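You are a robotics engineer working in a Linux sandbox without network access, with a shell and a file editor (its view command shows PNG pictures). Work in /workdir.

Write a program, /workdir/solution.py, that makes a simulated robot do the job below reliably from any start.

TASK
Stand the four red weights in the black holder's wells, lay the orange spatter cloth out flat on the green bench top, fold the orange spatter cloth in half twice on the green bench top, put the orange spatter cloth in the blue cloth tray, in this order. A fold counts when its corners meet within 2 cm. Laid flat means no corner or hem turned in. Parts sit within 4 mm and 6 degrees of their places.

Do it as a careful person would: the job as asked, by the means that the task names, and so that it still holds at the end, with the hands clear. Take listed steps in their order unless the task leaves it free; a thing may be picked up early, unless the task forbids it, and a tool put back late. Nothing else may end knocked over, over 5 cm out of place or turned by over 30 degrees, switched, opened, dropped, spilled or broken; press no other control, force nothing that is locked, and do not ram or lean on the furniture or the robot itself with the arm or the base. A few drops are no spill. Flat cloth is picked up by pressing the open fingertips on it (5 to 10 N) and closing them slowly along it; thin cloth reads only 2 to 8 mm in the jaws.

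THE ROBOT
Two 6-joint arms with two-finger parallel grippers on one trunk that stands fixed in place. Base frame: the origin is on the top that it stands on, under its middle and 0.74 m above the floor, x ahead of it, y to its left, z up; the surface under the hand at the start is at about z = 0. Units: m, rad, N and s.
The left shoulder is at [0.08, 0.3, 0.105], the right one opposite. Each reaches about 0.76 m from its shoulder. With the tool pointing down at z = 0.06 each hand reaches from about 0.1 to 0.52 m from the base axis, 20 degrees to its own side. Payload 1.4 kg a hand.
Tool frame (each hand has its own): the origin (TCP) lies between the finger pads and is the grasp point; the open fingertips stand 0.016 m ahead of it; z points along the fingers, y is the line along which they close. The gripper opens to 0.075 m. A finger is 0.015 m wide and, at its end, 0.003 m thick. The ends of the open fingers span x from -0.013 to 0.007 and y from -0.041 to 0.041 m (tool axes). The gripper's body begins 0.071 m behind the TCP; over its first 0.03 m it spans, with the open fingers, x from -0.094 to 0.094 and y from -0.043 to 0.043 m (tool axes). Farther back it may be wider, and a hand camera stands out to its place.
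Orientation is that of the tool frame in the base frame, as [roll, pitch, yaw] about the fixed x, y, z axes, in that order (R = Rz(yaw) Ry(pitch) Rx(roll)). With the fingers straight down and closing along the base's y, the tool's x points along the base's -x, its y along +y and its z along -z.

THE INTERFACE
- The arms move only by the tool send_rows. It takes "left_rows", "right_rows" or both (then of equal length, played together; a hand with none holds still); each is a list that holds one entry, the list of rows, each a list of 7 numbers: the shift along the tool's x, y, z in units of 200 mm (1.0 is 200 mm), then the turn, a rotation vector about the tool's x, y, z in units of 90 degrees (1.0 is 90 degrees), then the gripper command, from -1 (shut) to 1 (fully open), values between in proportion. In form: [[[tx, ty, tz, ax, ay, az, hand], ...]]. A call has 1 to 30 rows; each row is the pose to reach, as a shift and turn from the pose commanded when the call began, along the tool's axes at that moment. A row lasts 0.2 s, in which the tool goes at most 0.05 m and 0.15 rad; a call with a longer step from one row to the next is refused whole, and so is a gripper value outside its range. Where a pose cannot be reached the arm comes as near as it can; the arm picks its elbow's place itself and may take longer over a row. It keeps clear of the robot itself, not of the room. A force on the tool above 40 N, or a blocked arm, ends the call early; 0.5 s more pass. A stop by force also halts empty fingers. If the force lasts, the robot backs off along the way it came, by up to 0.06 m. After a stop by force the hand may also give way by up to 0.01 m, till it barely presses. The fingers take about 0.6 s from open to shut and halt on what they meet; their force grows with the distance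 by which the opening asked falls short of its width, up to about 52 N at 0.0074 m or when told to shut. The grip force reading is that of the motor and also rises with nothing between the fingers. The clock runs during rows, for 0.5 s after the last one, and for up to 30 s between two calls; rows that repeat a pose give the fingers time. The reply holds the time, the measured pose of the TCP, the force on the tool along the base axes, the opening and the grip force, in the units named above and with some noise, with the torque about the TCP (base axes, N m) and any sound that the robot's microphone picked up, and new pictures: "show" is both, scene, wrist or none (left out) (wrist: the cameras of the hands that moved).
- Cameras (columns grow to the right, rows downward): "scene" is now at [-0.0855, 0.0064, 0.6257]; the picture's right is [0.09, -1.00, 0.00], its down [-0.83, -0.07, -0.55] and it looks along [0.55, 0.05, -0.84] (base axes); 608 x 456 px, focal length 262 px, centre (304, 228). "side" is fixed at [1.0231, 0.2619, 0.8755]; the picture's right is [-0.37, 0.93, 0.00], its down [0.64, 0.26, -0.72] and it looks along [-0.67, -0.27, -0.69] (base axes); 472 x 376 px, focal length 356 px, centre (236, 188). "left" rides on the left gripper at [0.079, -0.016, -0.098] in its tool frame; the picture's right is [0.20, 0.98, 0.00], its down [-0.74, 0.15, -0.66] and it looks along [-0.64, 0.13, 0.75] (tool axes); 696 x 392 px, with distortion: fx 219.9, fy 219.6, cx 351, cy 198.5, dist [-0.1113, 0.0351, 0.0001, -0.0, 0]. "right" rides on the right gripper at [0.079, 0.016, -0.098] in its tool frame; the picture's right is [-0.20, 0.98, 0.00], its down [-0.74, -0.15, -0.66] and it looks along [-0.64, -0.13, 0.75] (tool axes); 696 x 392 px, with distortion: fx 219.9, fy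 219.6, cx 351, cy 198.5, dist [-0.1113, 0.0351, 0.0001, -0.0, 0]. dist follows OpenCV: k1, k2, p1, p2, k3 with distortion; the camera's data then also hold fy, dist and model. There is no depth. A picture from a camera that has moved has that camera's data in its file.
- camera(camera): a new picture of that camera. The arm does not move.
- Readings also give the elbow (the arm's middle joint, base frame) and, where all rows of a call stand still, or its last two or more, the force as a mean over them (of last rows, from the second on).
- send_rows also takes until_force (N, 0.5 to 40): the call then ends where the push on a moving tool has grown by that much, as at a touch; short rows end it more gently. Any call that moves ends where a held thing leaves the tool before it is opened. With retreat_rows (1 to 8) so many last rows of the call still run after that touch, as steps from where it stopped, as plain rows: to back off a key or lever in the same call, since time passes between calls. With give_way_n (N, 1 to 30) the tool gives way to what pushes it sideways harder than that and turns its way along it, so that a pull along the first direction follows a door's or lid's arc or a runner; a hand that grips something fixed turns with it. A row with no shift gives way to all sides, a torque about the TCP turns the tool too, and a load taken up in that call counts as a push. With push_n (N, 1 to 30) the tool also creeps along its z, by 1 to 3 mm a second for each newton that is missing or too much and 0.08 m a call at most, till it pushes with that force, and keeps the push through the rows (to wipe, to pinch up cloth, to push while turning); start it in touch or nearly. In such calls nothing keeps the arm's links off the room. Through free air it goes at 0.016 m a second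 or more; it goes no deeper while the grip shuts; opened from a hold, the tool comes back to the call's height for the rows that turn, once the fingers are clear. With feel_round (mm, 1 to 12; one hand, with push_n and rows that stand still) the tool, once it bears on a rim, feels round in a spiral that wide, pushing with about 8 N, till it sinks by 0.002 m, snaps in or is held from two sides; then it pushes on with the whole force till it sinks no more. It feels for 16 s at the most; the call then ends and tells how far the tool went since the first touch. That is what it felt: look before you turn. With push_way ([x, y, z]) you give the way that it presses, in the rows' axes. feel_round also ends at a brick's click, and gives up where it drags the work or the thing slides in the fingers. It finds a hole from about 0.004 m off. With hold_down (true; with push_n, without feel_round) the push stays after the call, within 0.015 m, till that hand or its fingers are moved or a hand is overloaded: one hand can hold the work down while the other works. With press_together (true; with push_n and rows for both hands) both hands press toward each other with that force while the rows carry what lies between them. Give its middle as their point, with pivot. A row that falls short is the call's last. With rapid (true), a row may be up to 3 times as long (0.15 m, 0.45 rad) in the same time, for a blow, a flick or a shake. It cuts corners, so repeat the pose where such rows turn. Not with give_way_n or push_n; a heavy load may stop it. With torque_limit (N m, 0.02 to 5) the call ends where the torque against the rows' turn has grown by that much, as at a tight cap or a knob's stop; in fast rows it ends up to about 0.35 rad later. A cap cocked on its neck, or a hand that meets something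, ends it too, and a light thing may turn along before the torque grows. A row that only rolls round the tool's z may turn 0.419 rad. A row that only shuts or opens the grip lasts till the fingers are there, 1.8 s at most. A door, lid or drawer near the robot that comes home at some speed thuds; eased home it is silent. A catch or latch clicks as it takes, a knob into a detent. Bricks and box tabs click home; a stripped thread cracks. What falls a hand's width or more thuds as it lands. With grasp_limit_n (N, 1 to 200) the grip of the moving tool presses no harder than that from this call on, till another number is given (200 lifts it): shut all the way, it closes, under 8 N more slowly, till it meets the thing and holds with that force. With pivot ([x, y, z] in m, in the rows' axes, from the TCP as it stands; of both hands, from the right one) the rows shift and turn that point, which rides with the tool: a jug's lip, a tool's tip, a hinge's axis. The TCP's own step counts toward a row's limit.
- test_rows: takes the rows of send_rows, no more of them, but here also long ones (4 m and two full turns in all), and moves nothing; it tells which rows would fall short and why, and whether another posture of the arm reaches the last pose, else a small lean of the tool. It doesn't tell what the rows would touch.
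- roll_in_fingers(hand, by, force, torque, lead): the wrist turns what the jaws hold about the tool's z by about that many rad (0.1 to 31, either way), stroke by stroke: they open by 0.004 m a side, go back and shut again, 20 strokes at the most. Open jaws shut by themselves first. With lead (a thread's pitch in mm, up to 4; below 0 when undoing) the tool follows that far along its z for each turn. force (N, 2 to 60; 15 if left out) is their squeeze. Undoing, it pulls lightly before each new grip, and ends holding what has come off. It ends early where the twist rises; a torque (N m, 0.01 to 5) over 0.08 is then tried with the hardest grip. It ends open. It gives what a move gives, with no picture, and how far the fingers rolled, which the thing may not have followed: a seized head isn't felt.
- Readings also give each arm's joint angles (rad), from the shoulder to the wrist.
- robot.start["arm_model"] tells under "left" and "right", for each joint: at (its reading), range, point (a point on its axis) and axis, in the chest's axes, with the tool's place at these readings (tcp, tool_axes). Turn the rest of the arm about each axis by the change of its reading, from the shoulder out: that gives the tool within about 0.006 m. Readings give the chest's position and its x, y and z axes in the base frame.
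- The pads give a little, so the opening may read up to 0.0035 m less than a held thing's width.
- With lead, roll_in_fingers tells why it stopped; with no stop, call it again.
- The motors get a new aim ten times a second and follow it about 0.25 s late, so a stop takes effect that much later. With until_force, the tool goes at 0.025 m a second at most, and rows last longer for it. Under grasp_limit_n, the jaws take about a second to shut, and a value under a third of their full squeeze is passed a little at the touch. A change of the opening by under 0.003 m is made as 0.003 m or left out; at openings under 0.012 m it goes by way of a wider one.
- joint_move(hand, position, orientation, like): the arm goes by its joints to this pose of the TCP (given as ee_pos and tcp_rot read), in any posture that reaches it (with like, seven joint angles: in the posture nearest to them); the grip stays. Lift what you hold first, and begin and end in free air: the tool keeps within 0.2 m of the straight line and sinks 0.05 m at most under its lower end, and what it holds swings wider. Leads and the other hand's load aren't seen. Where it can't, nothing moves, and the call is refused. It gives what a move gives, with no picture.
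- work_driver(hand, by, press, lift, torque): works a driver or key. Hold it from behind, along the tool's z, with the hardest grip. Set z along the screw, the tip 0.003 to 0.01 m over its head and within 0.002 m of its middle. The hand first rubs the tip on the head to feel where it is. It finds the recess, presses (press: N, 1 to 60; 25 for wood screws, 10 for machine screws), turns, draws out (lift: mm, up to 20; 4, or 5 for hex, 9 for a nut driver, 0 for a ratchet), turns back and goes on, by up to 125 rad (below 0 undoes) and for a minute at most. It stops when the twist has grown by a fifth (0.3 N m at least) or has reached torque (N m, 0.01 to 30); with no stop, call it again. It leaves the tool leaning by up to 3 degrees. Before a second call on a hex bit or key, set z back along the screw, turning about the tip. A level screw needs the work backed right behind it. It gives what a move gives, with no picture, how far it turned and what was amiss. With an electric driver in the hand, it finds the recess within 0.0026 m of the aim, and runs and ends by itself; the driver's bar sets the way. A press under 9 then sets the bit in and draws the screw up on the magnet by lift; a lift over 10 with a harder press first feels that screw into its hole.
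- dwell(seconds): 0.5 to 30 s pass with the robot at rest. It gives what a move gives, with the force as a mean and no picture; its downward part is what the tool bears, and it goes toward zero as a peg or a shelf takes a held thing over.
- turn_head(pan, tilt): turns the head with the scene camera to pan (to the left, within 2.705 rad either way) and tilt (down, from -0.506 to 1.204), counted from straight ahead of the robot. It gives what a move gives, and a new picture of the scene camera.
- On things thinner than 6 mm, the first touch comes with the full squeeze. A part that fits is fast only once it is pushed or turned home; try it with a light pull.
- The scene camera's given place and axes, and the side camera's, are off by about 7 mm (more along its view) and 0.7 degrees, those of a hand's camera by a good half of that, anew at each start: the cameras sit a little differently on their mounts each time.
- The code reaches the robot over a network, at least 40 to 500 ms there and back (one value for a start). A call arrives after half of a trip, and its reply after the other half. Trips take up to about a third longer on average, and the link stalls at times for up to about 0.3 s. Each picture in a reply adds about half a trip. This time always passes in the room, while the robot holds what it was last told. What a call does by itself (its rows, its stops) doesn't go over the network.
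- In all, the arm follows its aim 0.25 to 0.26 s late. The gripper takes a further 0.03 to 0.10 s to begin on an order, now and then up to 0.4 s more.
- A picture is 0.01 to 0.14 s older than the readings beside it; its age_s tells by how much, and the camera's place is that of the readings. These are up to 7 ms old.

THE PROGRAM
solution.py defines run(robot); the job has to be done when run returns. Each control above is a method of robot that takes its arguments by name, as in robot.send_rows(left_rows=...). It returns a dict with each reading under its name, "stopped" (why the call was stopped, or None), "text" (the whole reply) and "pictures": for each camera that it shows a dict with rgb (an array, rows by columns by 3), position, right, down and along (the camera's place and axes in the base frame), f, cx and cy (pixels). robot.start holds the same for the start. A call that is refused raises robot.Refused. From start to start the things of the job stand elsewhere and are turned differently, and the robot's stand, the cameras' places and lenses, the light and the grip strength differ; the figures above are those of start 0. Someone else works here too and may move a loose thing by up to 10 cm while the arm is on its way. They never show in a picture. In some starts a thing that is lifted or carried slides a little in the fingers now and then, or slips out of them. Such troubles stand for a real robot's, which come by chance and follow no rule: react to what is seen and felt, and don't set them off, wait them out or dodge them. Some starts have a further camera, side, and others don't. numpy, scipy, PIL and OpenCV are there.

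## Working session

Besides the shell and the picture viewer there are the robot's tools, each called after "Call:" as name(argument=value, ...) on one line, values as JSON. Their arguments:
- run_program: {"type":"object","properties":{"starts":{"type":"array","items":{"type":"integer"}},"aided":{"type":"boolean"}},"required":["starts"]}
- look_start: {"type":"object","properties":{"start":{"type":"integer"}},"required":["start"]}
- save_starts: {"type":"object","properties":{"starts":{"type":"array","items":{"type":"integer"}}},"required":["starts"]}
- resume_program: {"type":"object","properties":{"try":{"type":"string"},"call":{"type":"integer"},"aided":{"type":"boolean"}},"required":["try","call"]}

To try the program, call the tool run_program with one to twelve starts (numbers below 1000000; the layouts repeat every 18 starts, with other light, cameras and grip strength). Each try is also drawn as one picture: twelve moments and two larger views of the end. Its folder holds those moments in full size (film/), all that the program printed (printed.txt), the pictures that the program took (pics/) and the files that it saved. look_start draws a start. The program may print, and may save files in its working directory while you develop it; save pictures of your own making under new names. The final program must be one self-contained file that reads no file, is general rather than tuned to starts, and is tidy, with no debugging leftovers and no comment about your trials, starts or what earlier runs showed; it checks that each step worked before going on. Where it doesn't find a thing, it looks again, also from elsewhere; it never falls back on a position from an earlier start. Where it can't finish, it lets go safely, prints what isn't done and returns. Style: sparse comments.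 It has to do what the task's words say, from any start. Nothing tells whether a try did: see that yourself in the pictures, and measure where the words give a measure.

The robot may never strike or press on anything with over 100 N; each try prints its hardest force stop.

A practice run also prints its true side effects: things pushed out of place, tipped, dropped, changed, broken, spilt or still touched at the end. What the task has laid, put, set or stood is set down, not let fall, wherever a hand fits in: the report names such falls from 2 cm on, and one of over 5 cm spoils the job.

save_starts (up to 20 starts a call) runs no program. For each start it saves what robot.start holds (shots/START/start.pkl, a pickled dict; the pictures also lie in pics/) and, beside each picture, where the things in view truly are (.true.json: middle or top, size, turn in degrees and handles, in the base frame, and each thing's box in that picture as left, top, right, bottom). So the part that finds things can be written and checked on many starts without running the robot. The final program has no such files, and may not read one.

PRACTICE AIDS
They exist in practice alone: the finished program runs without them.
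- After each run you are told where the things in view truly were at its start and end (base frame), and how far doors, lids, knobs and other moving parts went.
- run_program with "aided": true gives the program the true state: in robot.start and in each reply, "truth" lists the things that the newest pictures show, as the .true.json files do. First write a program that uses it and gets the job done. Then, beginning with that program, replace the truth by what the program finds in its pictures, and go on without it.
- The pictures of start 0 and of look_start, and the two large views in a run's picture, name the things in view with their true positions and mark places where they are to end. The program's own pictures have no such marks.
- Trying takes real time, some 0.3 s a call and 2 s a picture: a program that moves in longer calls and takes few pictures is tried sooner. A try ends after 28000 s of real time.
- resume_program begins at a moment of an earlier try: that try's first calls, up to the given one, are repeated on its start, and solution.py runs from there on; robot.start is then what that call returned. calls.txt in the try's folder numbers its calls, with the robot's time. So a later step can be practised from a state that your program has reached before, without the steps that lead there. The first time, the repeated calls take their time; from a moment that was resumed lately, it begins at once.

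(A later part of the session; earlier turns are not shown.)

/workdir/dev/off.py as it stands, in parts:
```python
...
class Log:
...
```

```bash
cd /workdir; cat src/2_vision_cloth.py; sed -n 1,272p src/2_vision.py
```

```text
class Patch:
    """The cloth's silhouette on one level, as far as a picture shows it."""

    def __init__(self, view, centre=(.35, 0.), half=(.45, .8), z=.002):
        self.chart = chart = Chart(view, z, .002, np.subtract(centre, half), np.add(centre, half))
        count, labels, stats, _ = cv2.connectedComponentsWithStats((chart['orange'] > .5).astype(np.uint8))
        areas = stats[:, cv2.CC_STAT_AREA] * (np.arange(count) > 0)
        self.mask = (areas >= max(.15 * areas.max(), 40))[labels].astype(np.uint8)
        self.points = chart.points(np.argwhere(self.mask)[:, ::-1])
        self.area = len(self.points) * chart.cell ** 2
        contours = cv2.findContours(self.mask, cv2.RETR_EXTERNAL, cv2.CHAIN_APPROX_NONE)[0]
        self.cells = np.vstack([np.zeros((0, 1, 2), int), *contours])[:, 0]
        self.rim = chart.points(self.cells)

    def inward(self, point, radius=.045):
        return unit(self.points[norm(self.points - point) < radius].mean(0) - point)

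    def corner(self, way):
        """The point that lies furthest along a diagonal, and how far the hems there stray from a right angle."""
        tip = self.rim[np.argmax(self.rim @ way)]
        near = self.rim[norm(self.rim - tip) < .25]
        turned = (near @ turn(UP * yaw)[:2, :2] * way for yaw in np.arange(-.4, .4, .01))
        return tip, min((points.max(0) - points).min(1).max() for points in turned)

    def tips(self):
        """The points that stick out, each with the share of cloth round it: a quarter at a right angle."""
        x, y = self.cells.T
        fills = []
        for size in (21, 41):
            disc = cv2.getStructuringElement(cv2.MORPH_ELLIPSE, (size, size)).astype(np.float32)
            fills.append(cv2.filter2D(self.mask.astype(np.float32), -1, disc / disc.sum())[y, x])
        fill, tips = np.mean(fills, 0), []
        for k in np.argsort(fill):
            if fill[k] < .42 and fill[k] <= fill[norm(self.rim - self.rim[k]) < .025].min() and all(
                    norm(self.rim[k] - tip) > .025 for tip, _ in tips):
                tips.append((self.rim[k], fill[k]))
        return tips


class Sheet:
    """The cloth as a quadrilateral with bowed hems; its depth runs along its yaw, its width across."""

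    def __init__(self, view, patch):
        centre, size, angle = cv2.minAreaRect(patch.rim.astype(np.float32))
        quarters = round(angle / 90)
        box = square(np.array(centre), np.radians(angle - 90 * quarters), size[::-1] if quarters % 2 else size)
        x = fit_outlines(lambda x: [(view, cloth_outline(x[:8].reshape(4, 2), x[8:]))], np.r_[box.ravel(), np.zeros(4)],
                         np.repeat([.01, .006], [8, 4]), (5, 3, 2))[0]
        self.corners, self.bows = corners, bows = x[:8].reshape(4, 2), x[8:]
        hems = np.roll(corners, -1, 0) - corners
        self.depths, self.widths = norm(hems[::2]), norm(hems[1::2])
        self.centre, self.yaw = corners.mean(0), bearing(hems[0] - hems[2] - across(hems[1] - hems[3]))
        outline = cloth_outline(corners, bows, np.linspace(0, 1, 100))[1][:, :2]
        gaps = norm(outline[:, None] - patch.rim)
        rounding = .008 * (norm(outline[:, None] - corners).min(1) < .02)
        self.flaw = max(gaps.min(0).max(), (gaps.min(1) - rounding).max(), np.abs(bows).max())

    def measures(self, depth, width, flaw):
        return (self.flaw < flaw and depth[0] < self.depths.min() and self.depths.max() < depth[1]
                and width[0] < self.widths.min() and self.widths.max() < width[1])

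    def is_about(self, short, long, flaw):
        return self.measures(short, long, flaw) or self.measures(long, short, flaw)

    def turned_in(self, view, k):
        """How much is missing of a corner's right angle, in a hand's picture."""
        corner = self.corners[k]
        rim = (Patch(view, corner, (.09, .09)).rim - corner) @ np.linalg.inv(unit(corner - self.corners[[k - 1, k - 3]]))
        if not len(rim):
            return np.inf
        rim = rim[norm(rim - rim[rim.sum(1).argmax()]) < .045]
        return (rim.max(0).sum() - rim.sum(1).max()) / np.sqrt(2)

    def gathered(self, view, length):
        """The sheet with its near and far hems drawn in, when about this length has been gathered between them."""
        inward = np.outer([1, -1, -1, 1], towards(self.yaw))

        def sights(x):
            colour, *lines = cloth_outline(self.corners + x[:, None] * inward, self.bows)
            return [(view, (colour, *(line.reshape(4, -1, 3)[k] for line in lines))) for k in (1, 3)]

        x, counts = fit_outlines(sights, np.full(4, length / 2), .008, (4, 2, 2))
        if counts[0] < 6 or counts[1] < 15 or not length and np.abs(x[[0, 3]]).max() > .006:
            raise Stopped('the cloth is not where it was')
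        sheet = copy.copy(self)
        sheet.corners = self.corners + bool(length) * x[:, None] * inward
        return sheet

    def drift(self, view, boxes):
        """How far the fingertips truly lie from where they are reckoned to be, by their hand's picture."""
        outlines = [cloth_outline(self.corners, self.bows)] + [box_outline(box, pose, view.place) for box, pose in boxes]
        x, counts = fit_outlines(lambda x: [(view.corrected(x), outline) for outline in outlines], np.zeros(6),
                                 np.repeat([.015, .012], 3), (20, 10, 6))
        seen, tip = view.corrected(x), view.hand[0] + TIP * view.hand[1][:, 2]
        drift = (seen.place + view.axes @ (tip - view.place) @ seen.axes - tip)[:2]
        if counts[0] < 20 or norm(drift) > .035:
            raise Stopped('the cloth is not where it was')
        return drift


# ---------------------------------------------------------------- pictures

class View:
    """A picture with its colour classes and its camera's corrected pose."""

    def __init__(self, picture, arm=None):
        self.rgb = picture['rgb']
        self.focal = np.array([picture['f'], picture.get('fy', picture['f'])])
        self.centre = np.array([picture['cx'], picture['cy']]) - .5
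        self.bend = picture.get('dist', (0., 0.))[:2]
        if arm:
            self.q = arm.q
            self.mount(arm)
        else:
            self.place = np.array(picture['position'])
            self.axes = Rotation.from_matrix([picture[k] for k in ('right', 'down', 'along')]).as_matrix()
        self.classify()

    def classify(self):
        """Colours are balanced on the bench's green; at a glancing angle the cloth looks pale."""
        r, g, b = cv2.GaussianBlur(self.rgb.astype(np.float32), (0, 0), .7).transpose(2, 0, 1)
        warm, cold, level = (r - g) / (r + g + 10), (b - g) / (b + g + 10), 90.
        bench = (warm < -.07) & (cold < .03) & (g > 30)
        if bench.sum() > 3000:
            warm, cold, level = warm - np.median(warm[bench]) - .13, cold - np.median(cold[bench]) - .095, np.median(g[bench])
        green, red = (warm < -.08) & (cold < .08), (warm > .35) & (cold > -.17)
        pale = (warm > .08) & (cold < -.4 * warm) & (r > 1.3 * level) & (cv2.dilate(red.astype(np.uint8), np.ones((9, 9))) == 0)
        grey, dim = (np.abs(warm) < .1) & (np.abs(cold) < .17), green & (g < .5 * level)
        self.masks = {'green': green, 'bench': green & ~dim, 'blue': (warm < -.1) & (cold > .12), 'red': red, 'grey': grey,
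                      'orange': (warm > .14) & (cold < -.17) | pale, 'black': grey & (r + g + b < 390) | dim,
                      'ground': (warm < -.04) | (warm < .06) & (g > level)}
        self.contrast = {'blue': g - b, 'red': g - r, 'orange': g - r, 'grey': g - r, 'black': 1.7 * g - r}

    def mount(self, arm, error=None):
        self.hand = p, R = arm.true(self.q, error)[:2]
        self.place, self.axes = p + R @ arm.lens_place, arm.lens_turn @ R.T

    def corrected(self, error):
        view = copy.copy(self)
        view.place, view.axes = self.place + error[3:] @ self.axes, turn(error[:3]) @ self.axes
        return view

    def project(self, points):
        local = (points - self.place) @ self.axes.T
        flat = local[..., :2] / np.maximum(local[..., 2:], 1e-3)
        r2 = (flat ** 2).sum(-1, keepdims=True)
        return flat * (1 + self.bend[0] * r2 + self.bend[1] * r2 ** 2) * self.focal + self.centre

    def rays(self, pixels):
        flat = seen = (pixels - self.centre) / self.focal
        for _ in range(10):
            r2 = (flat ** 2).sum(-1, keepdims=True)
            flat = seen / (1 + self.bend[0] * r2 + self.bend[1] * r2 ** 2)
        return np.concatenate([flat, np.ones_like(flat[..., :1])], -1) @ self.axes

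    def on_level(self, pixels, z=0.):
        rays = self.rays(pixels)
        return (self.place + rays * (z - self.place[2]) / np.minimum(rays[..., 2:], -1e-3))[..., :2]

    def blobs(self, colour, least):
        count, labels, stats, _ = cv2.connectedComponentsWithStats(self.masks[colour].astype(np.uint8))
        return [np.argwhere(labels == k)[:, ::-1] for k in range(1, count) if stats[k, cv2.CC_STAT_AREA] >= least]


class Chart:
    """A picture seen from above, on one level."""

    def __init__(self, view, z=0., cell=.005, low=(-.1, -.85), high=(.8, .85)):
        self.view, self.low, self.cell = view, np.array(low), cell
        x, y = (np.arange(a, b, cell) for a, b in zip(low, high))
        points = np.stack(np.broadcast_arrays(x[None], y[:, None], z), -1)
        self.pixels = np.clip(view.project(points), -9999, 9999).astype(np.float32)

    def __getitem__(self, colour):
        return cv2.remap(self.view.masks[colour].astype(np.float32), self.pixels, None, cv2.INTER_LINEAR)

    def points(self, cells):
        return self.low + self.cell * np.asarray(cells)

    def cells(self, points):
        return (points - self.low) / self.cell

    def room(self, free, points):
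        """How far the points lie inside a mask."""
        mask = np.pad(free[1:-1, 1:-1].astype(np.uint8), 1)
        return self.cell * sample(cv2.distanceTransform(mask, cv2.DIST_L2, 5), self.cells(points))


def sample(image, pixels):
    return map_coordinates(image.astype(np.float32), [pixels[..., 1], pixels[..., 0]], order=1)


Box = namedtuple('Box', 'colour top foot height')
HOLDER = Box('black', np.array([.1435, .1435]), np.array([.1435, .1435]), .017)
TRAY = Box('blue', np.array([.281, .281]), np.array([.274, .274]), .026)
PLATE = Box('grey', np.array([.07, .198]), np.array([.07, .198]), .002)
WELL_PITCH, WELL_FLOOR = .073, .005
DISC_RADIUS, DISC_HEIGHT, KNOB_HEIGHT, KNOB_WIDTH = .02, .012, .043, .021
WEIGHT_PARTS = ((-.006, .0205), (.006, .0205), (.01, .009)), ((.02, .0105), (.04, .0105))  # heights and radii
CLOTH_SIDE = .41
RED_BLEED = .8  # pixels by which red spreads beyond its edges


def wells_of(holder):
    return square(holder, holder[2], WELL_PITCH)


def box_outline(box, pose, eye, level=0.):
    """Colour, points and anticlockwise tangents of a box's outline as seen from the eye."""
    points, tangents = [], []
    for k in range(4):
        out = towards(pose[2] + k * np.pi / 2)
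        beyond = (eye[:2] - pose[:2]) @ out - box.top[k % 2] / 2
        shows_foot = beyond * box.height / (eye[2] - box.height) > (box.top - box.foot)[k % 2] / 2
        size, z = (box.foot, 0.) if shows_foot else (box.top, box.height)
        along = np.linspace(-.42, .42, 20)[:, None] * size[1 - k % 2] * across(out)
        points.append(np.c_[pose[:2] + out * size[k % 2] / 2 + along, np.full(20, z + level)])
        tangents.append(np.tile(at(across(out), 0), (20, 1)))
    return box.colour, np.vstack(points), np.vstack(tangents)


def disc_outline(foot, eye, sunk=False):
    low, high = np.linspace(-1.3, 1.3, 15), np.linspace(1.75, 2.2, 3)
    rim = towards(bearing(eye - foot) + np.r_[low, high, -high]).T
    points = np.c_[DISC_RADIUS * rim, np.r_[np.full(15, sunk * DISC_HEIGHT), np.full(6, DISC_HEIGHT)]]
    return 'red', foot + points, np.c_[across(rim), np.zeros(len(rim))]


def cloth_outline(corners, bows=np.zeros(4), shares=np.linspace(.04, .96, 30)):
    hems = np.roll(corners, -1, 0) - corners
    bulges = np.sin(np.pi * shares)[:, None] * (bows[:, None] * across(unit(hems)))[:, None]
    points = (corners[:, None] + shares[:, None] * hems[:, None] - bulges).reshape(-1, 2)
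    tangents = np.repeat(unit(hems), len(shares), 0)
    return 'orange', np.c_[points, np.full(len(points), .002)], np.c_[tangents, np.zeros(len(points))]


def outline_pixels(view, outline):
    pixels = view.project(outline[1])
    return pixels, across(unit(view.project(outline[1] + 1e-4 * outline[2]) - pixels))


def borders(view, colour):
    return view.masks[colour], ~view.masks['red'] if colour == 'red' else view.masks['ground' if colour == 'orange' else 'bench']


def best_shift(view, outline, reach):
    pixels, normals = outline_pixels(view, outline)
    steps = np.arange(-reach, reach + 1, 2)
    shifts = np.array(list(itertools.product(steps, steps)))
    inside, outside = borders(view, outline[0])
    score = sum((sample(inside, pixels + shifts[:, None] - d * normals)
                 * sample(outside, pixels + shifts[:, None] + d * normals)).sum(1) for d in (4, 8))
    return shifts[np.argmax(score - .05 * norm(shifts))]


def find_edges(view, outline, reach, shift=0):
    pixels, normals = outline_pixels(view, outline)
    pixels = pixels + shift
    steps = np.arange(-reach - 3, reach + 3.01, .5)
    lines = pixels[:, None] + steps[None, :, None] * normals[:, None]
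    inside, outside = (sample(mask, lines) > .7 for mask in borders(view, outline[0]))
    profile = sample(view.contrast[outline[0]], lines)
    slope = profile[:, 2:] - profile[:, :-2]
    valid = slope[:, 5:-5] * inside[:, :-12] * outside[:, 12:]
    near = valid.argmax(1)[:, None] + 5 + np.arange(-4, 5)
    weight = np.maximum(np.take_along_axis(slope, near, 1), 0) ** 2 + 1e-9
    offset = (weight * steps[1:-1][near]).sum(1) / weight.sum(1) - RED_BLEED * (outline[0] == 'red')
    limits = np.array(view.rgb.shape[1::-1]) - 1
    seen = ((lines[:, [0, -1]] > 0) & (lines[:, [0, -1]] < limits)).all((1, 2))
    return pixels + offset[:, None] * normals, normals, seen & (valid.max(1) > 2)


def fit_outlines(sights, guess, spread, reaches, search=0):
    """Fits the numbers that sights(x) turns into (view, outline) pairs; also counts each outline's matches."""
    x = guess = np.array(guess, float)
    for reach in reaches:
        found = [find_edges(view, outline, reach, best_shift(view, outline, search) if search else 0)
                 for view, outline in sights(x)]
        search, soft = 0, max(.4, reach / 3)

        def misses(x):
            return [((view.project(outline[1]) - pixels) * normals).sum(1)[good]
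                    for (view, outline), (pixels, normals, good) in zip(sights(x), found)]

        def cost(z):
            miss = np.concatenate(misses(guess + z * spread))
            return np.r_[np.sign(miss) * soft * np.sqrt(np.log1p((miss / (soft * stretch)) ** 2)) * stretch, .6 * z]

        for stretch in (10, 1) if reach > 6 else (1,):
            x = guess + spread * least_squares(cost, (x - guess) / spread, max_nfev=8).x
    return x, [int((np.abs(miss) < max(1.2, .4 * reaches[-1])).sum()) for miss in misses(x)]


def find_box(view, box):
    """Rough pose of a square thing on the bench, or None."""
    chart = Chart(view, box.height / 2)
    inside, green = chart[box.colour], chart['green']
    half, best = box.top[0] / 2, (0, None)
    steps = np.arange(-int(1.6 * half / chart.cell), int(1.6 * half / chart.cell) + 1) * chart.cell
    for yaw in np.arange(-np.pi / 4, np.pi / 4, .07):
        x, y = np.meshgrid(steps, steps)
        out = np.maximum(np.abs(x * np.cos(yaw) + y * np.sin(yaw)), np.abs(y * np.cos(yaw) - x * np.sin(yaw))) - half
        core, ring = (out < 0) * 1., ((out > .002) & (out < .022)) * 1.
        filled = cv2.filter2D(inside, -1, core / core.sum()) - 2 * cv2.filter2D(green, -1, core / core.sum())
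        score = np.maximum(filled, 0) * cv2.filter2D(green, -1, ring / ring.sum())
        if score.max() > best[0]:
            best = score.max(), np.r_[chart.points(np.unravel_index(score.argmax(), score.shape)[::-1]), yaw]
    return best[1] if best[0] > .15 else None


def posture_of(view, xy, ground):
    """The middle of a fallen weight's disc and its axis, by the silhouette that fits best."""
    blob = min(view.blobs('red', 120), key=lambda blob: norm(view.on_level(blob.mean(0), .015) - xy))
    origin, ring = np.round(blob.mean(0)) - 80, towards(np.arange(0, 2 * np.pi, .3)).T
    red, bare = (cv2.getRectSubPix(view.masks[colour].astype(np.uint8), (161, 161), (origin + 80).tolist()) > 0
                 for colour in ('red', 'bench'))

    def silhouette(points):
        hull = cv2.convexHull(np.round(16 * (view.project(points) - origin)).astype(np.int32))
        return cv2.fillConvexPoly(np.zeros(red.shape, np.uint8), hull, 1, shift=4) > 0

    options = []
    for tilt, heading in [(0., 0.), *itertools.product((.4, .9, 1.5, 1.88, 2.35), np.arange(0, 2 * np.pi, .16))]:
        axes = turn(tilt * at(across(towards(heading)), 0)).T
        parts = [np.vstack([height * axes[2] + radius * ring @ axes[:2] for height, radius in part]) for part in WEIGHT_PARTS]
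        z = ground - np.vstack(parts)[:, 2].min()
        centre = at(view.on_level(blob.mean(0), z), z)
        for _ in range(2):
            disc, knob = (silhouette(centre + part) for part in parts)
            disc &= ~(knob & (axes[2] @ (view.place - centre) > 0))
            score = (disc & red).sum() / (disc | red).sum() - .3 * bare[knob].mean()
            shift = blob.mean(0) - origin - np.argwhere(disc).mean(0)[::-1]
            centre = at(view.on_level(view.project(centre) + shift, z), z)
        options.append((score, centre, axes[2]))
    return max(options, key=lambda option: option[0])[1:]


def find_fingertip(view, expected):
    """The pixel of a fingertip in front of a plain coloured ground, or None."""
    x, y = np.round(expected).astype(int) - 26
    patch = cv2.GaussianBlur(view.rgb[y:y + 56, x:x + 52].astype(np.float32), (0, 0), .8)
    chroma = patch - patch.mean(2, keepdims=True)
    contrast = chroma @ unit(np.median(chroma[:30].reshape(-1, 3), 0))
    ground, finger = np.percentile(contrast, 60), np.percentile(contrast[-10:], 8)
    if ground - finger < 7:
        return None
    mask = cv2.resize(contrast, None, fx=4, fy=4, interpolation=cv2.INTER_CUBIC) < (ground + finger) / 2
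    _, labels, stats, _ = cv2.connectedComponentsWithStats(mask.astype(np.uint8))
    rows, columns = np.nonzero(labels == 1 + stats[1:, cv2.CC_STAT_AREA].argmax())
    top = rows.min()
    if top < 12 or top > 175 or not (14 < (rows == top + 16).sum() < 56 and (rows == top + 48).sum() < 95):
        return None
    return np.array([x + (columns[rows < top + 6].mean() - 1.5) / 4, y + (top - 1.5) / 4])


def find_toe(view, expected, way):
    """Where the end of a finger meets the cloth that it presses on, or None; the way leads from the cloth into the finger."""
    ahead, aside = np.arange(-.036, .03, .001), np.arange(-.024, .025, .002)
    points = expected + ahead[None, :, None] * way + aside[:, None, None] * across(way)
    pixels = view.project(np.insert(points, 2, .002, -1))
    red, cloth, bench = (sample(image, pixels) for image in (view.rgb[..., 0], view.masks['orange'], view.masks['green']))
    if (cloth[:, :8] > .9).mean() < .25:
        return None
    level = (np.median(red[cloth > .9]) + np.percentile(red, 15)) / 2
    lines, first = np.arange(len(aside)), np.clip((red < level).argmax(1), 6, len(ahead) - 9)
    before, after = red[lines, first - 1], red[lines, first]
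    good = (cloth[lines, first - 6] > .5) & ((cloth + bench)[lines, first + 8] < .5) & (after < level)
    ends = np.where(good, ahead[first] - .001 * np.clip((level - after) / np.maximum(before - after, 1e-3), 0, 1), 1.)
    end = np.convolve(ends, np.ones(3) / 3, 'valid').min()
    return expected + end * way + aside[ends < end + .003].mean() * across(way) if end < .02 else None
```

```bash
cd /workdir/dev; python3 t_f3.py '061*' 2>&1 | tail -80; cat t_f3.py
```

```text
169 256 held ['0.0041', '0.0041']  order near-top near-bot far-top far-bot [3 2 0 1] open side y 0.16
    before along [-194, -215, 209, 200] across [2, -2, -2, 2] z [24, 1, 8, 1]
    pinch  along [-162, -181, 177, 173]
    hang   z [10, -14, 4, -2] y [3, -6, 6, -2] x [-18, -2, 13, 7] mean z 72
    end    x [-6, 9, -2, 0] y [5, -11, 6, 1] z [1, 3, 11, 2]
170 134 held ['0.0039', '0.0042']  order near-top near-bot far-top far-bot [2 3 1 0] open side y 0.16
    before along [-207, -205, 203, 209] across [-1, 1, 0, 0] z [3, 1, 5, 3]
    pinch  along [-174, -181, 175, 185]
    hang   z [8, -10, 11, -9] y [7, -8, 4, -2] x [-1, 0, 0, 2] mean z 69
    end    x [-9, 7, -6, 10] y [9, -8, 2, -4] z [1, 2, 6, 4]
174 174 held ['0.0047', '0.0062']  order near-top near-bot far-top far-bot [3 2 0 1] open side y 0.16
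    before along [-206, -207, 206, 207] across [-1, 1, -2, 2] z [3, 1, 3, 1]
    pinch  along [-173, -175, 169, 169]
    hang   z [0, -4, 7, -4] y [-1, 0, 1, 1] x [-7, -4, 11, -1] mean z 78
    end    x [-4, 2, 0, 3] y [1, -2, 1, 1] z [1, 1, 8, 3]
175 189 held ['0.004', '0.0048']  order near-top near-bot far-top far-bot [3 2 0 1] open side y 0.17
    before along [-204, -206, 206, 204] across [0, 0, -1, 1] z [3, 1, 5, 1]
    pinch  along [-173, -175, 173, 173]
    hang   z [8, -11, 11, -9] y [8, -3, 6, -10] x [-1, -2, 2, 1] mean z 76
    end    x [-9, 8, -8, 9] y [7, -4, 6, -10] z [1, 1, 7, 3]
181 234 held ['0.005', '0.004']  order near-top near-bot far-top far-bot [2 1 3 0] open side y 0.16
    before along [-205, -207, 205, 207] across [-1, 1, -1, 1] z [5, 1, 4, 1]
    pinch  along [-177, -179, 164, 166]
    hang   z [0, -4, 7, -3] y [-1, -2, 3, 1] x [-7, 0, 9, -1] mean z 79
    end    x [-2, 2, -2, 3] y [2, -1, 0, -1] z [1, 2, 7, 3]
183 155 held ['0.0042', '0.0042']  order near-top near-bot far-top far-bot [1 0 2 3] open side y -0.16
    before along [-205, -210, 209, 207] across [1, -1, 0, 0] z [3, 1, 7, 1]
    pinch  along [-169, -174, 161, 171]
    hang   z [3, -16, 14, -2] y [2, 9, -9, -2] x [0, -2, 4, 0] mean z 71
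    end    x [-4, 12, -12, 3] y [2, 12, -13, -2] z [1, 1, 8, 1]
import sys,re,glob,ast
import numpy as np
np.set_printoptions(suppress=True,linewidth=220)
I=lambda x:np.round(1000*np.array(x)).astype(int).tolist()
for d in sorted(sum((glob.glob('/workdir/runs/'+a) for a in sys.argv[1:]),[]),key=lambda d:int(d.split('start')[-1])):
    L=open(d+'/dbg.txt').read().split('\n'); on=False; prev=None
    for l in L:
        m=re.match(r'\[(\d+) (\d+)\]\s+(.*)',l)
        if not m: continue
        n,t,s=m.groups()
        if s.startswith('TRUE'):
            C=np.array(ast.literal_eval(s[5:s.index(']]')+2]))
            if on and 'pinched' in S and 'hanging' in S:
                D=np.linalg.norm(C0[:,None,:2]-C0[None,:,:2],axis=-1); g=np.sort(D[np.triu_indices(4,1)])
                near=np.argsort(C0[:,0])[:2]; far=np.argsort(C0[:,0])[2:]
                if g[0]<.1:
                    near=near[np.argsort(-C0[near,2])]; far=far[np.argsort(-C0[far,2])]
                    o=np.r_[near,far]
                    u=C0[far,:2].mean(0)-C0[near,:2].mean(0); u/=np.linalg.norm(u); w=np.array([-u[1],u[0]]); mid=C0[:,:2].mean(0)
                    print(d[-3:],n0,'held',H,' order near-top near-bot far-top far-bot',o, 'open side y %.2f'%mid[1])
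                    print('    before along',I((C0[o,:2]-mid)@u),'across',I((C0[o,:2]-mid)@w),'z',I(C0[o,2]))
                    print('    pinch  along',I((S['pinched'][o,:2]-mid)@u))
                    h=S['hanging'][o]; print('    hang   z',I(h[:,2]-h[:,2].mean()),'y',I(h[:,1]-h[:,1].mean()),'x',I(h[:,0]-h[:,0].mean()),'mean z',I(h[:,2].mean()))
                    h=C[o]; print('    end    x',I(h[:,0]-h[:,0].mean()),'y',I(h[:,1]-h[:,1].mean()),'z',I(h[:,2]))
            on=False; C0=C; n0=n
        elif s.startswith('> fold'): on=True; S={}; H=None
        elif not on: continue
        elif s.startswith('held') and H is None: H=re.findall(r'0\.\d+',s)
        elif s.startswith('true '): S[s.split()[1]]=np.array(ast.literal_eval(s[s.index('[['):s.index(']]')+2]))
```

```bash
cd /workdir/dev; cat t_f4.py | head -60; ls /workdir/runs | sed 's/_start.*//' | sort | uniq -c | tail -32 | awk '{printf "%s(%s) ", $2, $1}'; echo; python3 t_f3.py '04*' '05*' '060*' 2>&1 | awk '/held/{printf "\n%s %s %s %s %s", $1,$2,$4,$5,$NF} /pinch/{printf " pinch %s %s %s %s",$3,$4,$5,$6} /hang/{printf " hang %s %s %s %s",$3,$4,$5,$6} /end /{printf " endx %s %s %s %s",$3,$4,$5,$6}'
```

```text
from off import *
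I=lambda x:np.round(1000*np.array(x)).astype(int).tolist()
for d in sorted(sum((glob.glob('/workdir/runs/'+a) for a in sys.argv[1:]),[])):
    L=Log(d); tags=[(i,e.get('tag','').split(' ',1)[-1]) for i,e in enumerate(L.log) if 'tag' in e]
    for k,(i,t) in enumerate(tags):
        if t!='pinched' or k+2>=len(tags) or tags[k+1][1]!='hanging' or tags[k-1][1] not in('pressed','misses'): continue
        C=lambda j:np.array(L.truth('spatter',j)[0]['own_corners'])
        ip=tags[k-1][0]; end=next(j for j,t in tags[k:] if t.startswith('find'))
        C0,C1,C2=C(ip),C(i),C(end)
        near=np.argsort(C0[:,0])[:2]; far=np.argsort(C0[:,0])[2:]; two=norm(C0[near[0]]-C0[near[1]])<.1
        key=(lambda s:s[np.argsort(-C0[s,2])]) if two else (lambda s:s[np.argsort(-C0[s,1])]); near,far=key(near),key(far)
        out=[]
        for a in('left','right'):
            P=[(np.array(L.log[j]['reply'][a+'_ee_pos']),Rotation.from_euler('xyz',L.log[j]['reply'][a+'_tcp_rot']).as_matrix()) for j in (ip-1,i-2)]
            out.append('%s dx %d dy %d dz %d roll %.1f>%.1f F %s w %.4f'%(a[0],*I(P[1][0]+.016*P[1][1][:,2]-P[0][0]-.016*P[0][1][:,2]),*[np.degrees(p[1][0,2]) for p in P],np.round(L.log[ip-1]['reply'][a+'_contact_force']).astype(int),L.log[i-1]['reply'][a+'_width']))
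        print(d[-3:],'F2 %+d'%np.sign(C0[:,1].mean()) if two else 'F1   ','near',I((C1-C0)[near,0]),'far',I((C0-C1)[far,0]),'end far-near',I((C2[far]-C2[near])[:,0]),'y',I((C2[far]-C2[near])[:,1]),'|',' '.join(out))
030(1) 031(6) 032(12) 033(1) 034(1) 035(1) 036(1) 037(12) 038(1) 039(1) 040(12) 041(1) 042(1) 043(1) 044(1) 045(1) 046(1) 047(1) 048(1) 049(1) 050(12) 051(1) 052(1) 053(1) 054(1) 055(12) 056(1) 057(1) 058(1) 059(1) 060(1) 061(12) 

127 156 ['0.0034', '0.0036'] -0.00 pinch [-174, -172, 166, 171] hang [0, -2, 10, -8] endx [0, 1, -9, 7]
128 159 ['0.0037', '0.0035'] -0.01 pinch [-153, -178, 176, 173] hang [18, -20, 4, -3] endx [-13, 11, 1, 1]
129 153 ['0.0032', '0.0048'] 0.01 pinch [-169, -164, 161, 161] hang [-21, -12, 17, 15] endx [19, 12, -16, -15]
131 159 ['0.0055', '0.0041'] -0.07 pinch [-167, -172, 173, 171] hang [12, -9, 0, -4] endx [-8, 9, -3, 1]
140 137 ['0.0046', '0.0039'] -0.16 pinch [-167, -179, 167, 165] hang [11, -5, -1, -6] endx [-14, 4, 5, 4]
140 153 ['0.0032', '0.0046'] -0.08 pinch [-170, -165, 163, 171] hang [6, 8, 4, -19] endx [-10, -12, 2, 21]
140 127 ['0.0037', '0.0039'] -0.08 pinch [-164, -163, 170, 181] hang [2, 9, 9, -19] endx [-9, -13, -2, 22]
143 308 ['0.0032', '0.0036'] -0.03 pinch [-158, -175, 168, 168] hang [7, -11, 5, -1] endx [-13, 5, 4, 5]
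144 163 ['0.0043', '0.0047'] 0.16 pinch [-176, -174, 170, 175] hang [1, -4, 7, -5] endx [-2, 0, -1, 5]
146 200 ['0.0118', '0.0044'] 0.16 pinch [-184, -175, 181, 173] hang [-16, 13, 29, -26] endx [32, -14, -28, 11]
149 202 ['0.004', '0.004'] -0.16 pinch [-161, -170, 172, 171] hang [-15, -24, 25, 15] endx [12, 20, -20, -13]
151 182 ['0.0044', '0.0048'] 0.16 pinch [-178, -176, 163, 172] hang [-17, -20, 24, 14] endx [14, 16, -19, -10]
152 243 ['0.0041', '0.0048'] 0.16 pinch [-177, -171, 170, 189] hang [6, 6, 11, -22] endx [-10, -8, -5, 22]
156 133 ['0.0043', '0.0045'] 0.16 pinch [-171, -169, 169, 183] hang [6, 5, 6, -16] endx [-7, -7, -4, 19]
158 136 ['0.0035', '0.0051'] -0.17 pinch [-164, -179, 171, 167] hang [12, -7, 1, -5] endx [-13, 4, 4, 4]
159 204 ['0.0043', '0.0037'] 0.16 pinch [-167, -183, 170, 180] hang [20, -4, -7, -10] endx [-18, -2, 13, 8]
160 194 ['0.0046', '0.0047'] 0.16 pinch [-165, -167, 170, 180] hang [5, 11, 3, -18] endx [-7, -14, 1, 20]
161 282 ['0.0133', '0.0035'] 0.17 pinch [-162, -176, 180, 185] hang [23, 0, -13, -10] endx [-22, -4, 14, 10]
162 153 ['0.0063', '0.0114'] -0.16 pinch [-172, -178, 174, 169] hang [38, -38, 22, -23] endx [-39, 35, -21, 24]
162 242 ['0.0042', '0.0039'] -0.16 pinch [-174, -180, 169, 167] hang [2, -9, 6, 1] endx [-4, 6, -3, 0]
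163 188 ['0.0046', '0.0042'] 0.16 pinch [-165, -178, 161, 164] hang [4, -2, 4, -6] endx [-6, 2, -2, 7]
164 134 ['0.0043', '0.0047'] 0.16 pinch [-178, -177, 166, 170] hang [1, -3, 8, -6] endx [-4, 0, -2, 6]
165 170 ['0.0038', '0.0105'] -0.16 pinch [-166, -175, 174, 172] hang [44, -43, 28, -28] endx [-63, 54, -29, 39]
166 176 ['0.0055', '0.0051'] -0.15 pinch [-163, -170, 170, 171] hang [13, -7, 1, -6] endx [-12, 5, 2, 5]
```

```bash
cd /workdir/dev; cat trace.py; cat e_all.py e_nospread.py; ls
```

```text
def trace(cls, *names):
    def fmt(x):
        if isinstance(x, View): return 'view'
        if isinstance(x, Arm): return x.name
        if isinstance(x, (list, tuple)): return '[' + ' '.join(fmt(y) for y in x[:6]) + ']'
        if isinstance(x, np.ndarray): return str(x) if x.size <= 12 else 'arr%s' % (x.shape,)
        if isinstance(x, float): return '%.4g' % x
        return '.' if isinstance(x, (Sheet, Patch, dict)) else str(x)[:60]
    for name in names:
        def make(f, name):
            def g(self, *a, **k):
                dbg('>', name, fmt(a), k or '')
                r = f(self, *a, **k)
                if r is not None: dbg('<', name, fmt(r))
                return r
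            return g
        setattr(cls, name, make(getattr(cls, name), name))
_f = fit_outlines
def fit_outlines(*a, **k):
    x, c = _f(*a, **k); dbg('  fit', x, c); return x, c
_rec = Rig.rise
def _recover(self, *a, **k):
    import sys; dbg('RECOVER', sys.exc_info()[1]); return _rec(self, *a, **k)
Rig.rise = _recover
trace(Weights, 'fetch', 'seat', 'check', 'set_aside', 'search', 'straighten', 'pull_out')
trace(Cloth, 'set_down', 'shift', 'draw', 'spread', 'open_corners', 'take_opposite', 'take_tip', 'take', 'take_far_end', 'take_apex', 'lay_out', 'fold', 'turn_strip', 'lay_fold', 'stow', 'draw_back', 'line_up')
trace(Hands, 'stretch', 'let_go', 'slide')
_sinit = Stopped.__init__
def _si(self, *a): _sinit(self, *a); dbg('!! Stopped', *a)
Stopped.__init__ = _si
def _found(self, r):
    tag('find f%d' % self.folds)
    _LOG[-1]['extra'] = dict(edge=self.bench.edge, folds=self.folds, holder=self.bench.holder, tray=self.bench.tray)
    c, o = tcloth()
    if c is not None:
        d = norm(c[:, None] - c)
        t = truth('tray'); dbg('   TRAYAT', self.bench.tray, t and t[0].get('top'))
        dbg('   TRUE', np.round(c, 3).tolist(), o, 'gaps', np.round(np.sort(d[np.triu_indices(4, 1)]) * 1000).astype(int))
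after(Cloth, 'find', _found)
after(Sheet, '__init__', lambda s, r, v, p: dbg('   SHEET c', s.centre, 'yaw %.2f' % s.yaw, 'd', s.depths, 'w', s.widths, 'flaw %.4f' % s.flaw, 'area %.3f' % (p.area / CLOTH_SIDE ** 2)))
after(Hands, 'stretch', lambda s, r, *a: snap(s.rig, 'stretch %.3f' % r))
after(Hands, 'hover', lambda s, r, *a: tag('hover'))
def _pinched(self, arms):
    dbg('   held', [(a.name, round(a.width, 4)) for a in arms])
before(Hands, 'confirm', _pinched)
def _grips(self, grips, *a, **k):
    c, o = tcloth()
    for arm, (p, R) in grips.items():
        dbg('   PINCH', arm.name, p, 'head %.2f' % bearing(-R[:, 0]), 'z', R[:, 2], '' if c is None else np.round(norm(c[:, :2] - p), 3))
before(Hands, 'pinch', _grips)
_lk = Rig.look
def _look(self, arm=None):
    import sys
    r = _lk(self, arm); n = sys._getframe(1).f_code.co_name
    if n != 'survey':
        tag(n); c, o = tcloth()
        if c is not None: dbg('   true', n, np.round(c, 3).tolist())
    return r
Rig.look = _look
after(Bench, 'calibrate', lambda b, r: dbg('CAL holder', b.holder, 'tray', b.tray, 'edge', b.edge, [(a.name, np.round(np.degrees(a.error[:6]), 1).tolist()) for a in b.rig.arms]))
after(Weights, 'stand_all', lambda w, r: dbg('WEIGHTS', [np.round(t['centre'], 4).tolist() for t in truth('weight')], w.bench.wells.round(4).tolist()))
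_n = [0]
def _limit(self, *a):
    _n[0] += 1
    if _n[0] > LIMIT or _T['t'] > TMAX: raise Unfinished('debug limit')
before(Cloth, 'advance', _limit)
LIMIT = 40; TMAX = 850
after(Cloth, 'lay_out', lambda *a: 0)
_nh = Cloth.near_hem
def _near(patch, y):
    h = _nh(patch, y); dbg('   hem', np.round(h * 1000).astype(int), 'area %.2f' % (patch.area / CLOTH_SIDE ** 2)); return h
Cloth.near_hem = staticmethod(_near)
_dr = Sheet.drift
def _drift(self, view, boxes):
    try: alt = _dr(self, view, [])
    except Stopped: alt = None
    r = _dr(self, view, boxes); dbg('   DRIFT', r, 'cloth only', alt, 'hand', view.hand[0]); return r
Sheet.drift = _drift
after(Sheet, 'turned_in', lambda s, r, v, k: dbg('   TURNED', k, round(1000 * r)))
def _caller(names):
    import sys
    f = sys._getframe()
    while f:
        if f.f_code.co_name in names: return f.f_code.co_name
        f = f.f_back
def _touched(self, r, aims, jaw):
    for arm, (p, R) in aims.items():
        q, Q = arm.pose; dbg('   PRESSED', arm.name, 'jaw %.3f' % jaw, 'miss', np.round(1000 * (p - (q + self.toe(Q))[:2]), 1))
after(Hands, 'press_on', _touched)
after(Cloth, 'misses', lambda s, r, sheet, g: (tag('half' if g else 'pressed'), dbg('   MISSES %.3f' % g, {a.name: np.round(1000 * m, 1).tolist() for a, m in r.items()})))
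after(Sheet, 'gathered', lambda s, r, v, g: dbg('   GATHERED', np.round(1000 * (r.corners - s.corners) @ towards(s.yaw), 1)))
def _surveyed(self, r):
    if _caller(('stow',)):
        tag('stow'); t = truth('tray'); dbg('   TRAY', self.tray, self.tray_seen, t and t[0].get('top'), 'width', self.tray_arm.width)
        if STOWSNAP: snap(self.rig, 'stow', ('side', 'left'))
after(Bench, 'survey', _surveyed); STOWSNAP = False
def _pinch_done(self, r, *a, **k):
    if _caller(('fold', 'stow')): snap(self.rig, 'pinched')
after(Hands, 'pinch', _pinch_done)
before(Cloth, 'lay_fold', lambda s, *a: snap(s.rig, 'hanging'))
after(Cloth, 'open_corners', lambda s, r, p: dbg('   ROUTE', 'hem' if r[0] else 'diag ' + next(iter(r[1])).name if r[1] else 'tip'))
def _packet(self, sheet):
    snap(self.rig, 'packet', ('left',))
before(Cloth, 'line_up', lambda *a: 0)
def _resumed_run(robot):
    rig, bench = resumed(robot); cloth = Cloth(rig, bench); cloth.folds = _STATE['extra'].get('folds', 0)
    for a in rig.arms: a.adrift = False
    global TMAX; TMAX += _T['t']
    try: cloth.put_away(); print('Done.')
    except Unfinished as e: print(e)
run = guarded(_resumed_run if '_STATE' in globals() else run)
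def _stop(self, *a): raise Unfinished('enough')
Cloth.spread = _stop
_sd = Cloth.set_down
def _sd2(self):
    _sd(self); self.find()
    if self.mishaps >= 2: raise Unfinished('enough')
Cloth.set_down = _sd2
_state.py
build.sh
cal.pkl
chain.py
cl.py
cs.sh
debug.py
e_all.py
e_c1.py
e_c10.py
e_c11.py
e_c12.py
e_c2.py
e_c3.py
e_c4.py
e_c5.py
e_c6.py
e_c7.py
e_c8.py
e_c9.py
e_cal.py
e_fall.py
e_lim.py
e_map.py
e_map2.py
e_map3.py
e_nospread.py
e_p1.py
e_side.py
e_stow.py
e_stow_old.py
e_w.py
e_x1.py
ed.py
kin.py
l.py
lay.py
lib0.py
mont.py
mt.py
off.py
resume.py
show.sh
sol.py
src_035
src_037
src_041
src_050
src_055
src_061
src_w_ok
sum.py
t1.py
t10.py
t2.py
t3.py
t4.py
t5.py
t6.py
t7.py
t8.py
t9.py
t_all.py
t_all2.py
t_ap2.py
t_ap3.py
t_apex.py
t_big.py
t_bow.py
t_bow2.py
t_chk.py
t_chk2.py
t_col.py
t_corner.py
t_ctx.py
t_disc.py
t_dr.py
t_dr2.py
t_dr3.py
t_dr4.py
t_dr5.py
t_drift.py
t_f1.py
t_f2.py
t_f3.py
t_f4.py
t_f5.py
t_fake.py
t_flat.py
t_folds.py
t_gap.py
t_gap2.py
t_grip.py
t_hand.py
t_hang.py
t_heap2.py
t_heaps.py
t_hold.py
t_hover.py
t_kite.py
t_knot.py
t_layers.py
t_m.py
t_m2.py
t_nc.py
t_off.py
t_open.py
t_plan.py
t_post.py
t_prof.py
t_sc.py
t_seat.py
t_seen.py
t_seq.py
t_sheet.py
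t_smoke.py
t_smoke2.py
t_stop.py
t_stow.py
t_tips.py
t_tips2.py
t_tips3.py
t_tmp.py
t_top.py
t_tri.py
t_zoom.py
trace.py
truths.py
vis0.py
```

```bash
cd /workdir/dev; cat t_zoom.py; HALF=0.06 COLS=6 python3 t_zoom.py 061_start175:190:212:pinched,hanging 061_start174:175:195:pinched,hanging; sed -n '/^\[189 /,/^\[215 /p' ../runs/061_start175/dbg.txt | cut -c1-220 | head -70
```

```text
"""pictures cropped round the cloth: t_zoom.py DIR:lo:hi[:tags[:cams]] ... ; env HALF, COLS"""
from off import *
half=float(os.environ.get('HALF',.19)); S=int(os.environ.get('S',330)); ims=[]
for a in sys.argv[1:]:
    a=a.split(':'); L=Log('/workdir/runs/'+a[0]); pre=a[3] if len(a)>3 else ''; cams=a[4].split(',') if len(a)>4 else ('scene',)
    for cam in cams:
      for i,e in enumerate(L.log):
        if not int(a[1])<=e['n']<=int(a[2]) or pre and not any(p in e.get('tag','') for p in pre.split(',')): continue
        if cam not in e['reply'].get('pictures',{}): continue
        v=L.view(i,cam); T=[t for t in e['reply'].get('truth',[]) if 'spatter' in t['name']]
        if not T: continue
        c=np.array(T[0]['centre']); u=v.project(c); r=half*v.focal[0]/((c-v.place)@v.axes[2]); k=S/2/r
        M=np.array([[k,0,S/2-k*u[0]],[0,k,S/2-k*u[1]]]); im=cv2.warpAffine(v.rgb,M,(S,S),flags=cv2.INTER_CUBIC)
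        im=np.clip(im*(120/max(np.median(im[...,1]),60)),0,255).astype(np.uint8)
        P=v.project(np.array(T[0]['own_corners']))*k+M[:,2]
        if cam in('left','right'): im=im[::-1,::-1].copy(); P=S-1-P
        for j,p in enumerate(P):
            if np.abs(p).max()<3000: cv2.circle(im,tuple(p.astype(int)),1,(255,255,255),-1)
        ims.append(label(im,'%s %s'%(a[0].split('start')[1],e.get('tag',e['n']))))
sheet(ims[:24],int(os.environ.get('COLS',5)))
[189 520]   fit [ 0.3095 -0.3112  0.0001] [78]
[189 520]   fit [0.296  0.4951 0.3356] [53]
[189 520]    TRAYAT [0.2957 0.4951 0.3351] [0.295, 0.495, 0.004]
[189 520]    TRUE [[0.582, 0.149, 0.005], [0.581, 0.151, 0.001], [0.172, 0.184, 0.001], [0.174, 0.183, 0.003]] 0.51 gaps [  3   5 408 409 410 412]
[189 520]   fit [ 0.1531 -0.0239  0.5699 -0.0555  0.5855  0.151   0.1727  0.1839 -0.0014 -0.0014  0.0023 -0.0006] [120]
[189 520]    SHEET c [0.3703 0.0639] yaw -0.08 d [0.418  0.4141] w [0.207  0.2087] flaw 0.0064 area 0.513
[189 520] > turn_strip [.] 
[189 520] < turn_strip False
[189 520] > fold [.] 
[190 526] TEXT stops so far: 1
[191 528] TEXT stops so far: 1
[191 528]   fit [ 0.0044 -0.0042 -0.0208 -0.0073  0.006   0.0106] [101]
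[191 528]   fit [ 0.0025 -0.0049 -0.0212 -0.0075  0.0064  0.0105] [100, 13, 0]
[191 528]    DRIFT [-0.0048 -0.0131] cloth only [-0.0048 -0.0132] hand [0.3773 0.1636 0.0652]
[191 528]   fit [-0.0054  0.0215  0.0086  0.0134 -0.0022  0.0047] [86]
[191 528]   fit [-0.0088  0.0198  0.0079  0.0123 -0.0014  0.0046] [87, 0, 22]
[191 528]    DRIFT [-0.0088  0.0052] cloth only [-0.0097  0.0053] hand [ 0.3617 -0.0327  0.0635]
[191 528]    PINCH left [0.3841 0.1648] head -1.65 z [-0.0289 -0.3605 -0.9323] [0.199 0.197 0.213 0.211]
[191 528]    PINCH right [ 0.3735 -0.0257] head 1.49 z [ 0.0289  0.3605 -0.9323] [0.272 0.273 0.291 0.289]
[192 531] TEXT stops so far: 1
[192 531]    PRESSED left jaw 0.075 miss [ 3.7 -1.8]
[192 531]    PRESSED right jaw 0.075 miss [4.4 0.8]
[193 531]    true misses [[0.582, 0.149, 0.006], [0.581, 0.151, 0.001], [0.172, 0.184, 0.001], [0.174, 0.183, 0.003]]
[193 531]   fit [ 0.0002  0.0021 -0.001  -0.    ] [21, 30]
[193 531]    GATHERED [0. 0. 0. 0.]
[193 531]    MISSES 0.000 {'left': [1.2, -3.7], 'right': [-3.4, -2.1]}
[194 534] TEXT stops so far: 1
[194 534]    PRESSED right jaw 0.075 miss [ 3.5 -1. ]
[195 534]    true misses [[0.582, 0.149, 0.006], [0.581, 0.151, 0.001], [0.172, 0.184, 0.001], [0.174, 0.183, 0.003]]
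[195 534]   fit [ 0.0001  0.002  -0.0007 -0.    ] [21, 30]
[195 534]    GATHERED [0. 0. 0. 0.]
[195 534]    MISSES 0.000 {'left': [1.0, -4.8], 'right': [-2.2, 0.3]}
[196 537] TEXT stops so far: 1
[196 537]    PRESSED right jaw 0.075 miss [ 2.8 -0.2]
[197 537]    true misses [[0.582, 0.149, 0.006], [0.581, 0.151, 0.001], [0.172, 0.184, 0.001], [0.174, 0.183, 0.003]]
[197 537]   fit [ 0.0003  0.002  -0.0006 -0.0001] [21, 30]
[197 537]    GATHERED [0. 0. 0. 0.]
[197 537]    MISSES 0.000 {'left': [0.9, -4.7], 'right': [-2.1, -1.8]}
[198 541] TEXT stops so far: 1
[199 541]    true misses [[0.563, 0.156, 0.006], [0.562, 0.157, 0.001], [0.188, 0.182, 0.001], [0.19, 0.182, 0.003]]
[199 541]   fit [0.0191 0.0152 0.0173 0.0159] [25, 30]
[199 541]    GATHERED [ 19.1 -15.2 -17.3  15.9]
[199 541]    MISSES 0.034 {'left': [0.1, -0.0], 'right': [0.1, -0.0]}
[200 544] TEXT stops so far: 1
[201 546] TEXT stops so far: 1
[202 548] TEXT stops so far: 1
[202 548]    held [('left', 0.004), ('right', 0.0048)]
[203 548]    true pinched [[0.55, 0.152, 0.006], [0.55, 0.153, 0.001], [0.203, 0.182, 0.001], [0.205, 0.181, 0.003]] 0.43
[204 551] TEXT stops so far: 1
[204 551]    held [('left', 0.004), ('right', 0.0048)]
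[205 551]    true hanging [[0.44, 0.17, 0.087], [0.439, 0.154, 0.067], [0.437, 0.161, 0.065], [0.438, 0.172, 0.084]] 0.06
[205 551] > lay_fold [0.2002 0.06995] 
[206 555] TEXT stops so far: 1
[206 555]    held [('left', 0.004), ('right', 0.0044)]
[207 560] TEXT stops so far: 1
[207 560]    held [('left', 0.004), ('right', 0.0046)]
[208 562] TEXT stops so far: 1
[208 562] < fold True
[209 569] TEXT stops so far: 1
[210 570] TEXT stops so far: 1
[211 573] TEXT stops so far: 1
[211 573] SHORT left goal [-0.1105  0.6284  0.14  ] is [-0.091   0.6301  0.1415]
[212 573]   fit [ 0.3095 -0.3112 -0.001 ] [78]
[212 573]   fit [0.2956 0.4955 0.3338] [75]
[212 573]    TRAYAT [0.2957 0.4951 0.3351] [0.295, 0.495, 0.004]
[212 573]    TRUE [[0.498, 0.179, 0.007], [0.515, 0.163, 0.003], [0.514, 0.169, 0.001], [0.497, 0.18, 0.001]] 0.26 gaps [ 6  6 20 20 24 25]
[212 573]   fit [ 0.3168 -0.0358  0.5236 -0.0279  0.5148  0.1803  0.2981  0.1715  0.0023  0.0009 -0.0009  0.0002] [117]
[212 573]    SHEET c [0.4133 0.072 ] yaw 0.05 d [0.2069 0.2169] w [0.2084 0.2081] flaw 0.0115 area 0.262
[212 573] > line_up [.] 
[212 573] > slide [. 0.075] 
```

View /workdir/dev/view/a.png

```text
The path /workdir/dev/view/a.png does not exist. Please provide a valid path.
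```

View /workdir/view/a.png

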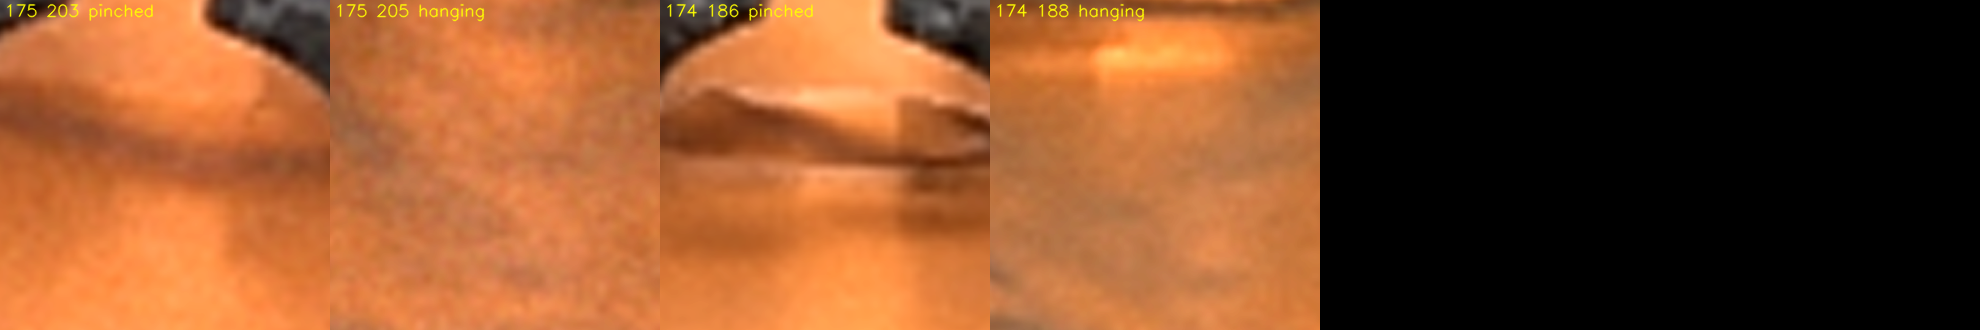

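```bash
cd /workdir/dev; S=480 HALF=0.2 COLS=4 python3 t_zoom.py 061_start175:190:212:pinched,hanging:scene,side 061_start174:175:195:pinched,hanging:scene,side  061_start170:135:165:pinched,hanging:scene,side; python3 - <<'E'
from off import *
for d,lo,hi in (('179',234,253),('182',133,150),('184',217,239),('175',196,205),('174',180,188),('170',135,160),('183',160,175),('181',240,252)):
    L=Log('/workdir/runs/061_start'+d)
    print(d,[(e['n'],e['reply'].get('left_width'),e['reply'].get('right_width')) for e in L.log if lo<=e['n']<=hi and e['reply'].get('left_width',1)<.03])
E
```

```text
179 [(234, 0.0204, 0.0197), (246, 0.0146, 0.0163), (247, 0.0146, 0.0036)]
182 [(133, 0.0201, 0.0205), (143, 0.0143, 0.0139), (144, 0.0136, 0.004)]
184 [(217, 0.02, 0.02), (232, 0.014, 0.0144), (233, 0.0112, 0.0048)]
175 [(200, 0.0164, 0.0164), (201, 0.004, 0.005), (202, 0.004, 0.0048), (204, 0.004, 0.0048)]
174 [(183, 0.0146, 0.0149), (184, 0.0047, 0.0062), (185, 0.0047, 0.0062), (187, 0.0047, 0.0062)]
170 [(135, 0.0198, 0.0195), (150, 0.0162, 0.0162), (151, 0.0162, 0.0162), (152, 0.0039, 0.0042), (153, 0.0039, 0.0042), (155, 0.0039, 0.0042), (157, 0.0039, 0.0042), (158, 0.0039, 0.0042), (159, 0.0198, 0.0201), (160, 0.0198, 0.0201)]
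183 [(166, 0.015, 0.0157), (167, 0.0042, 0.0045), (168, 0.0042, 0.0042), (170, 0.0042, 0.0042), (172, 0.0042, 0.0042), (173, 0.0042, 0.0045), (174, 0.0202, 0.0214), (175, 0.0202, 0.0214)]
181 [(245, 0.0162, 0.0165), (246, 0.0053, 0.0043), (247, 0.005, 0.004), (249, 0.005, 0.004), (251, 0.005, 0.004), (252, 0.005, 0.004)]
```

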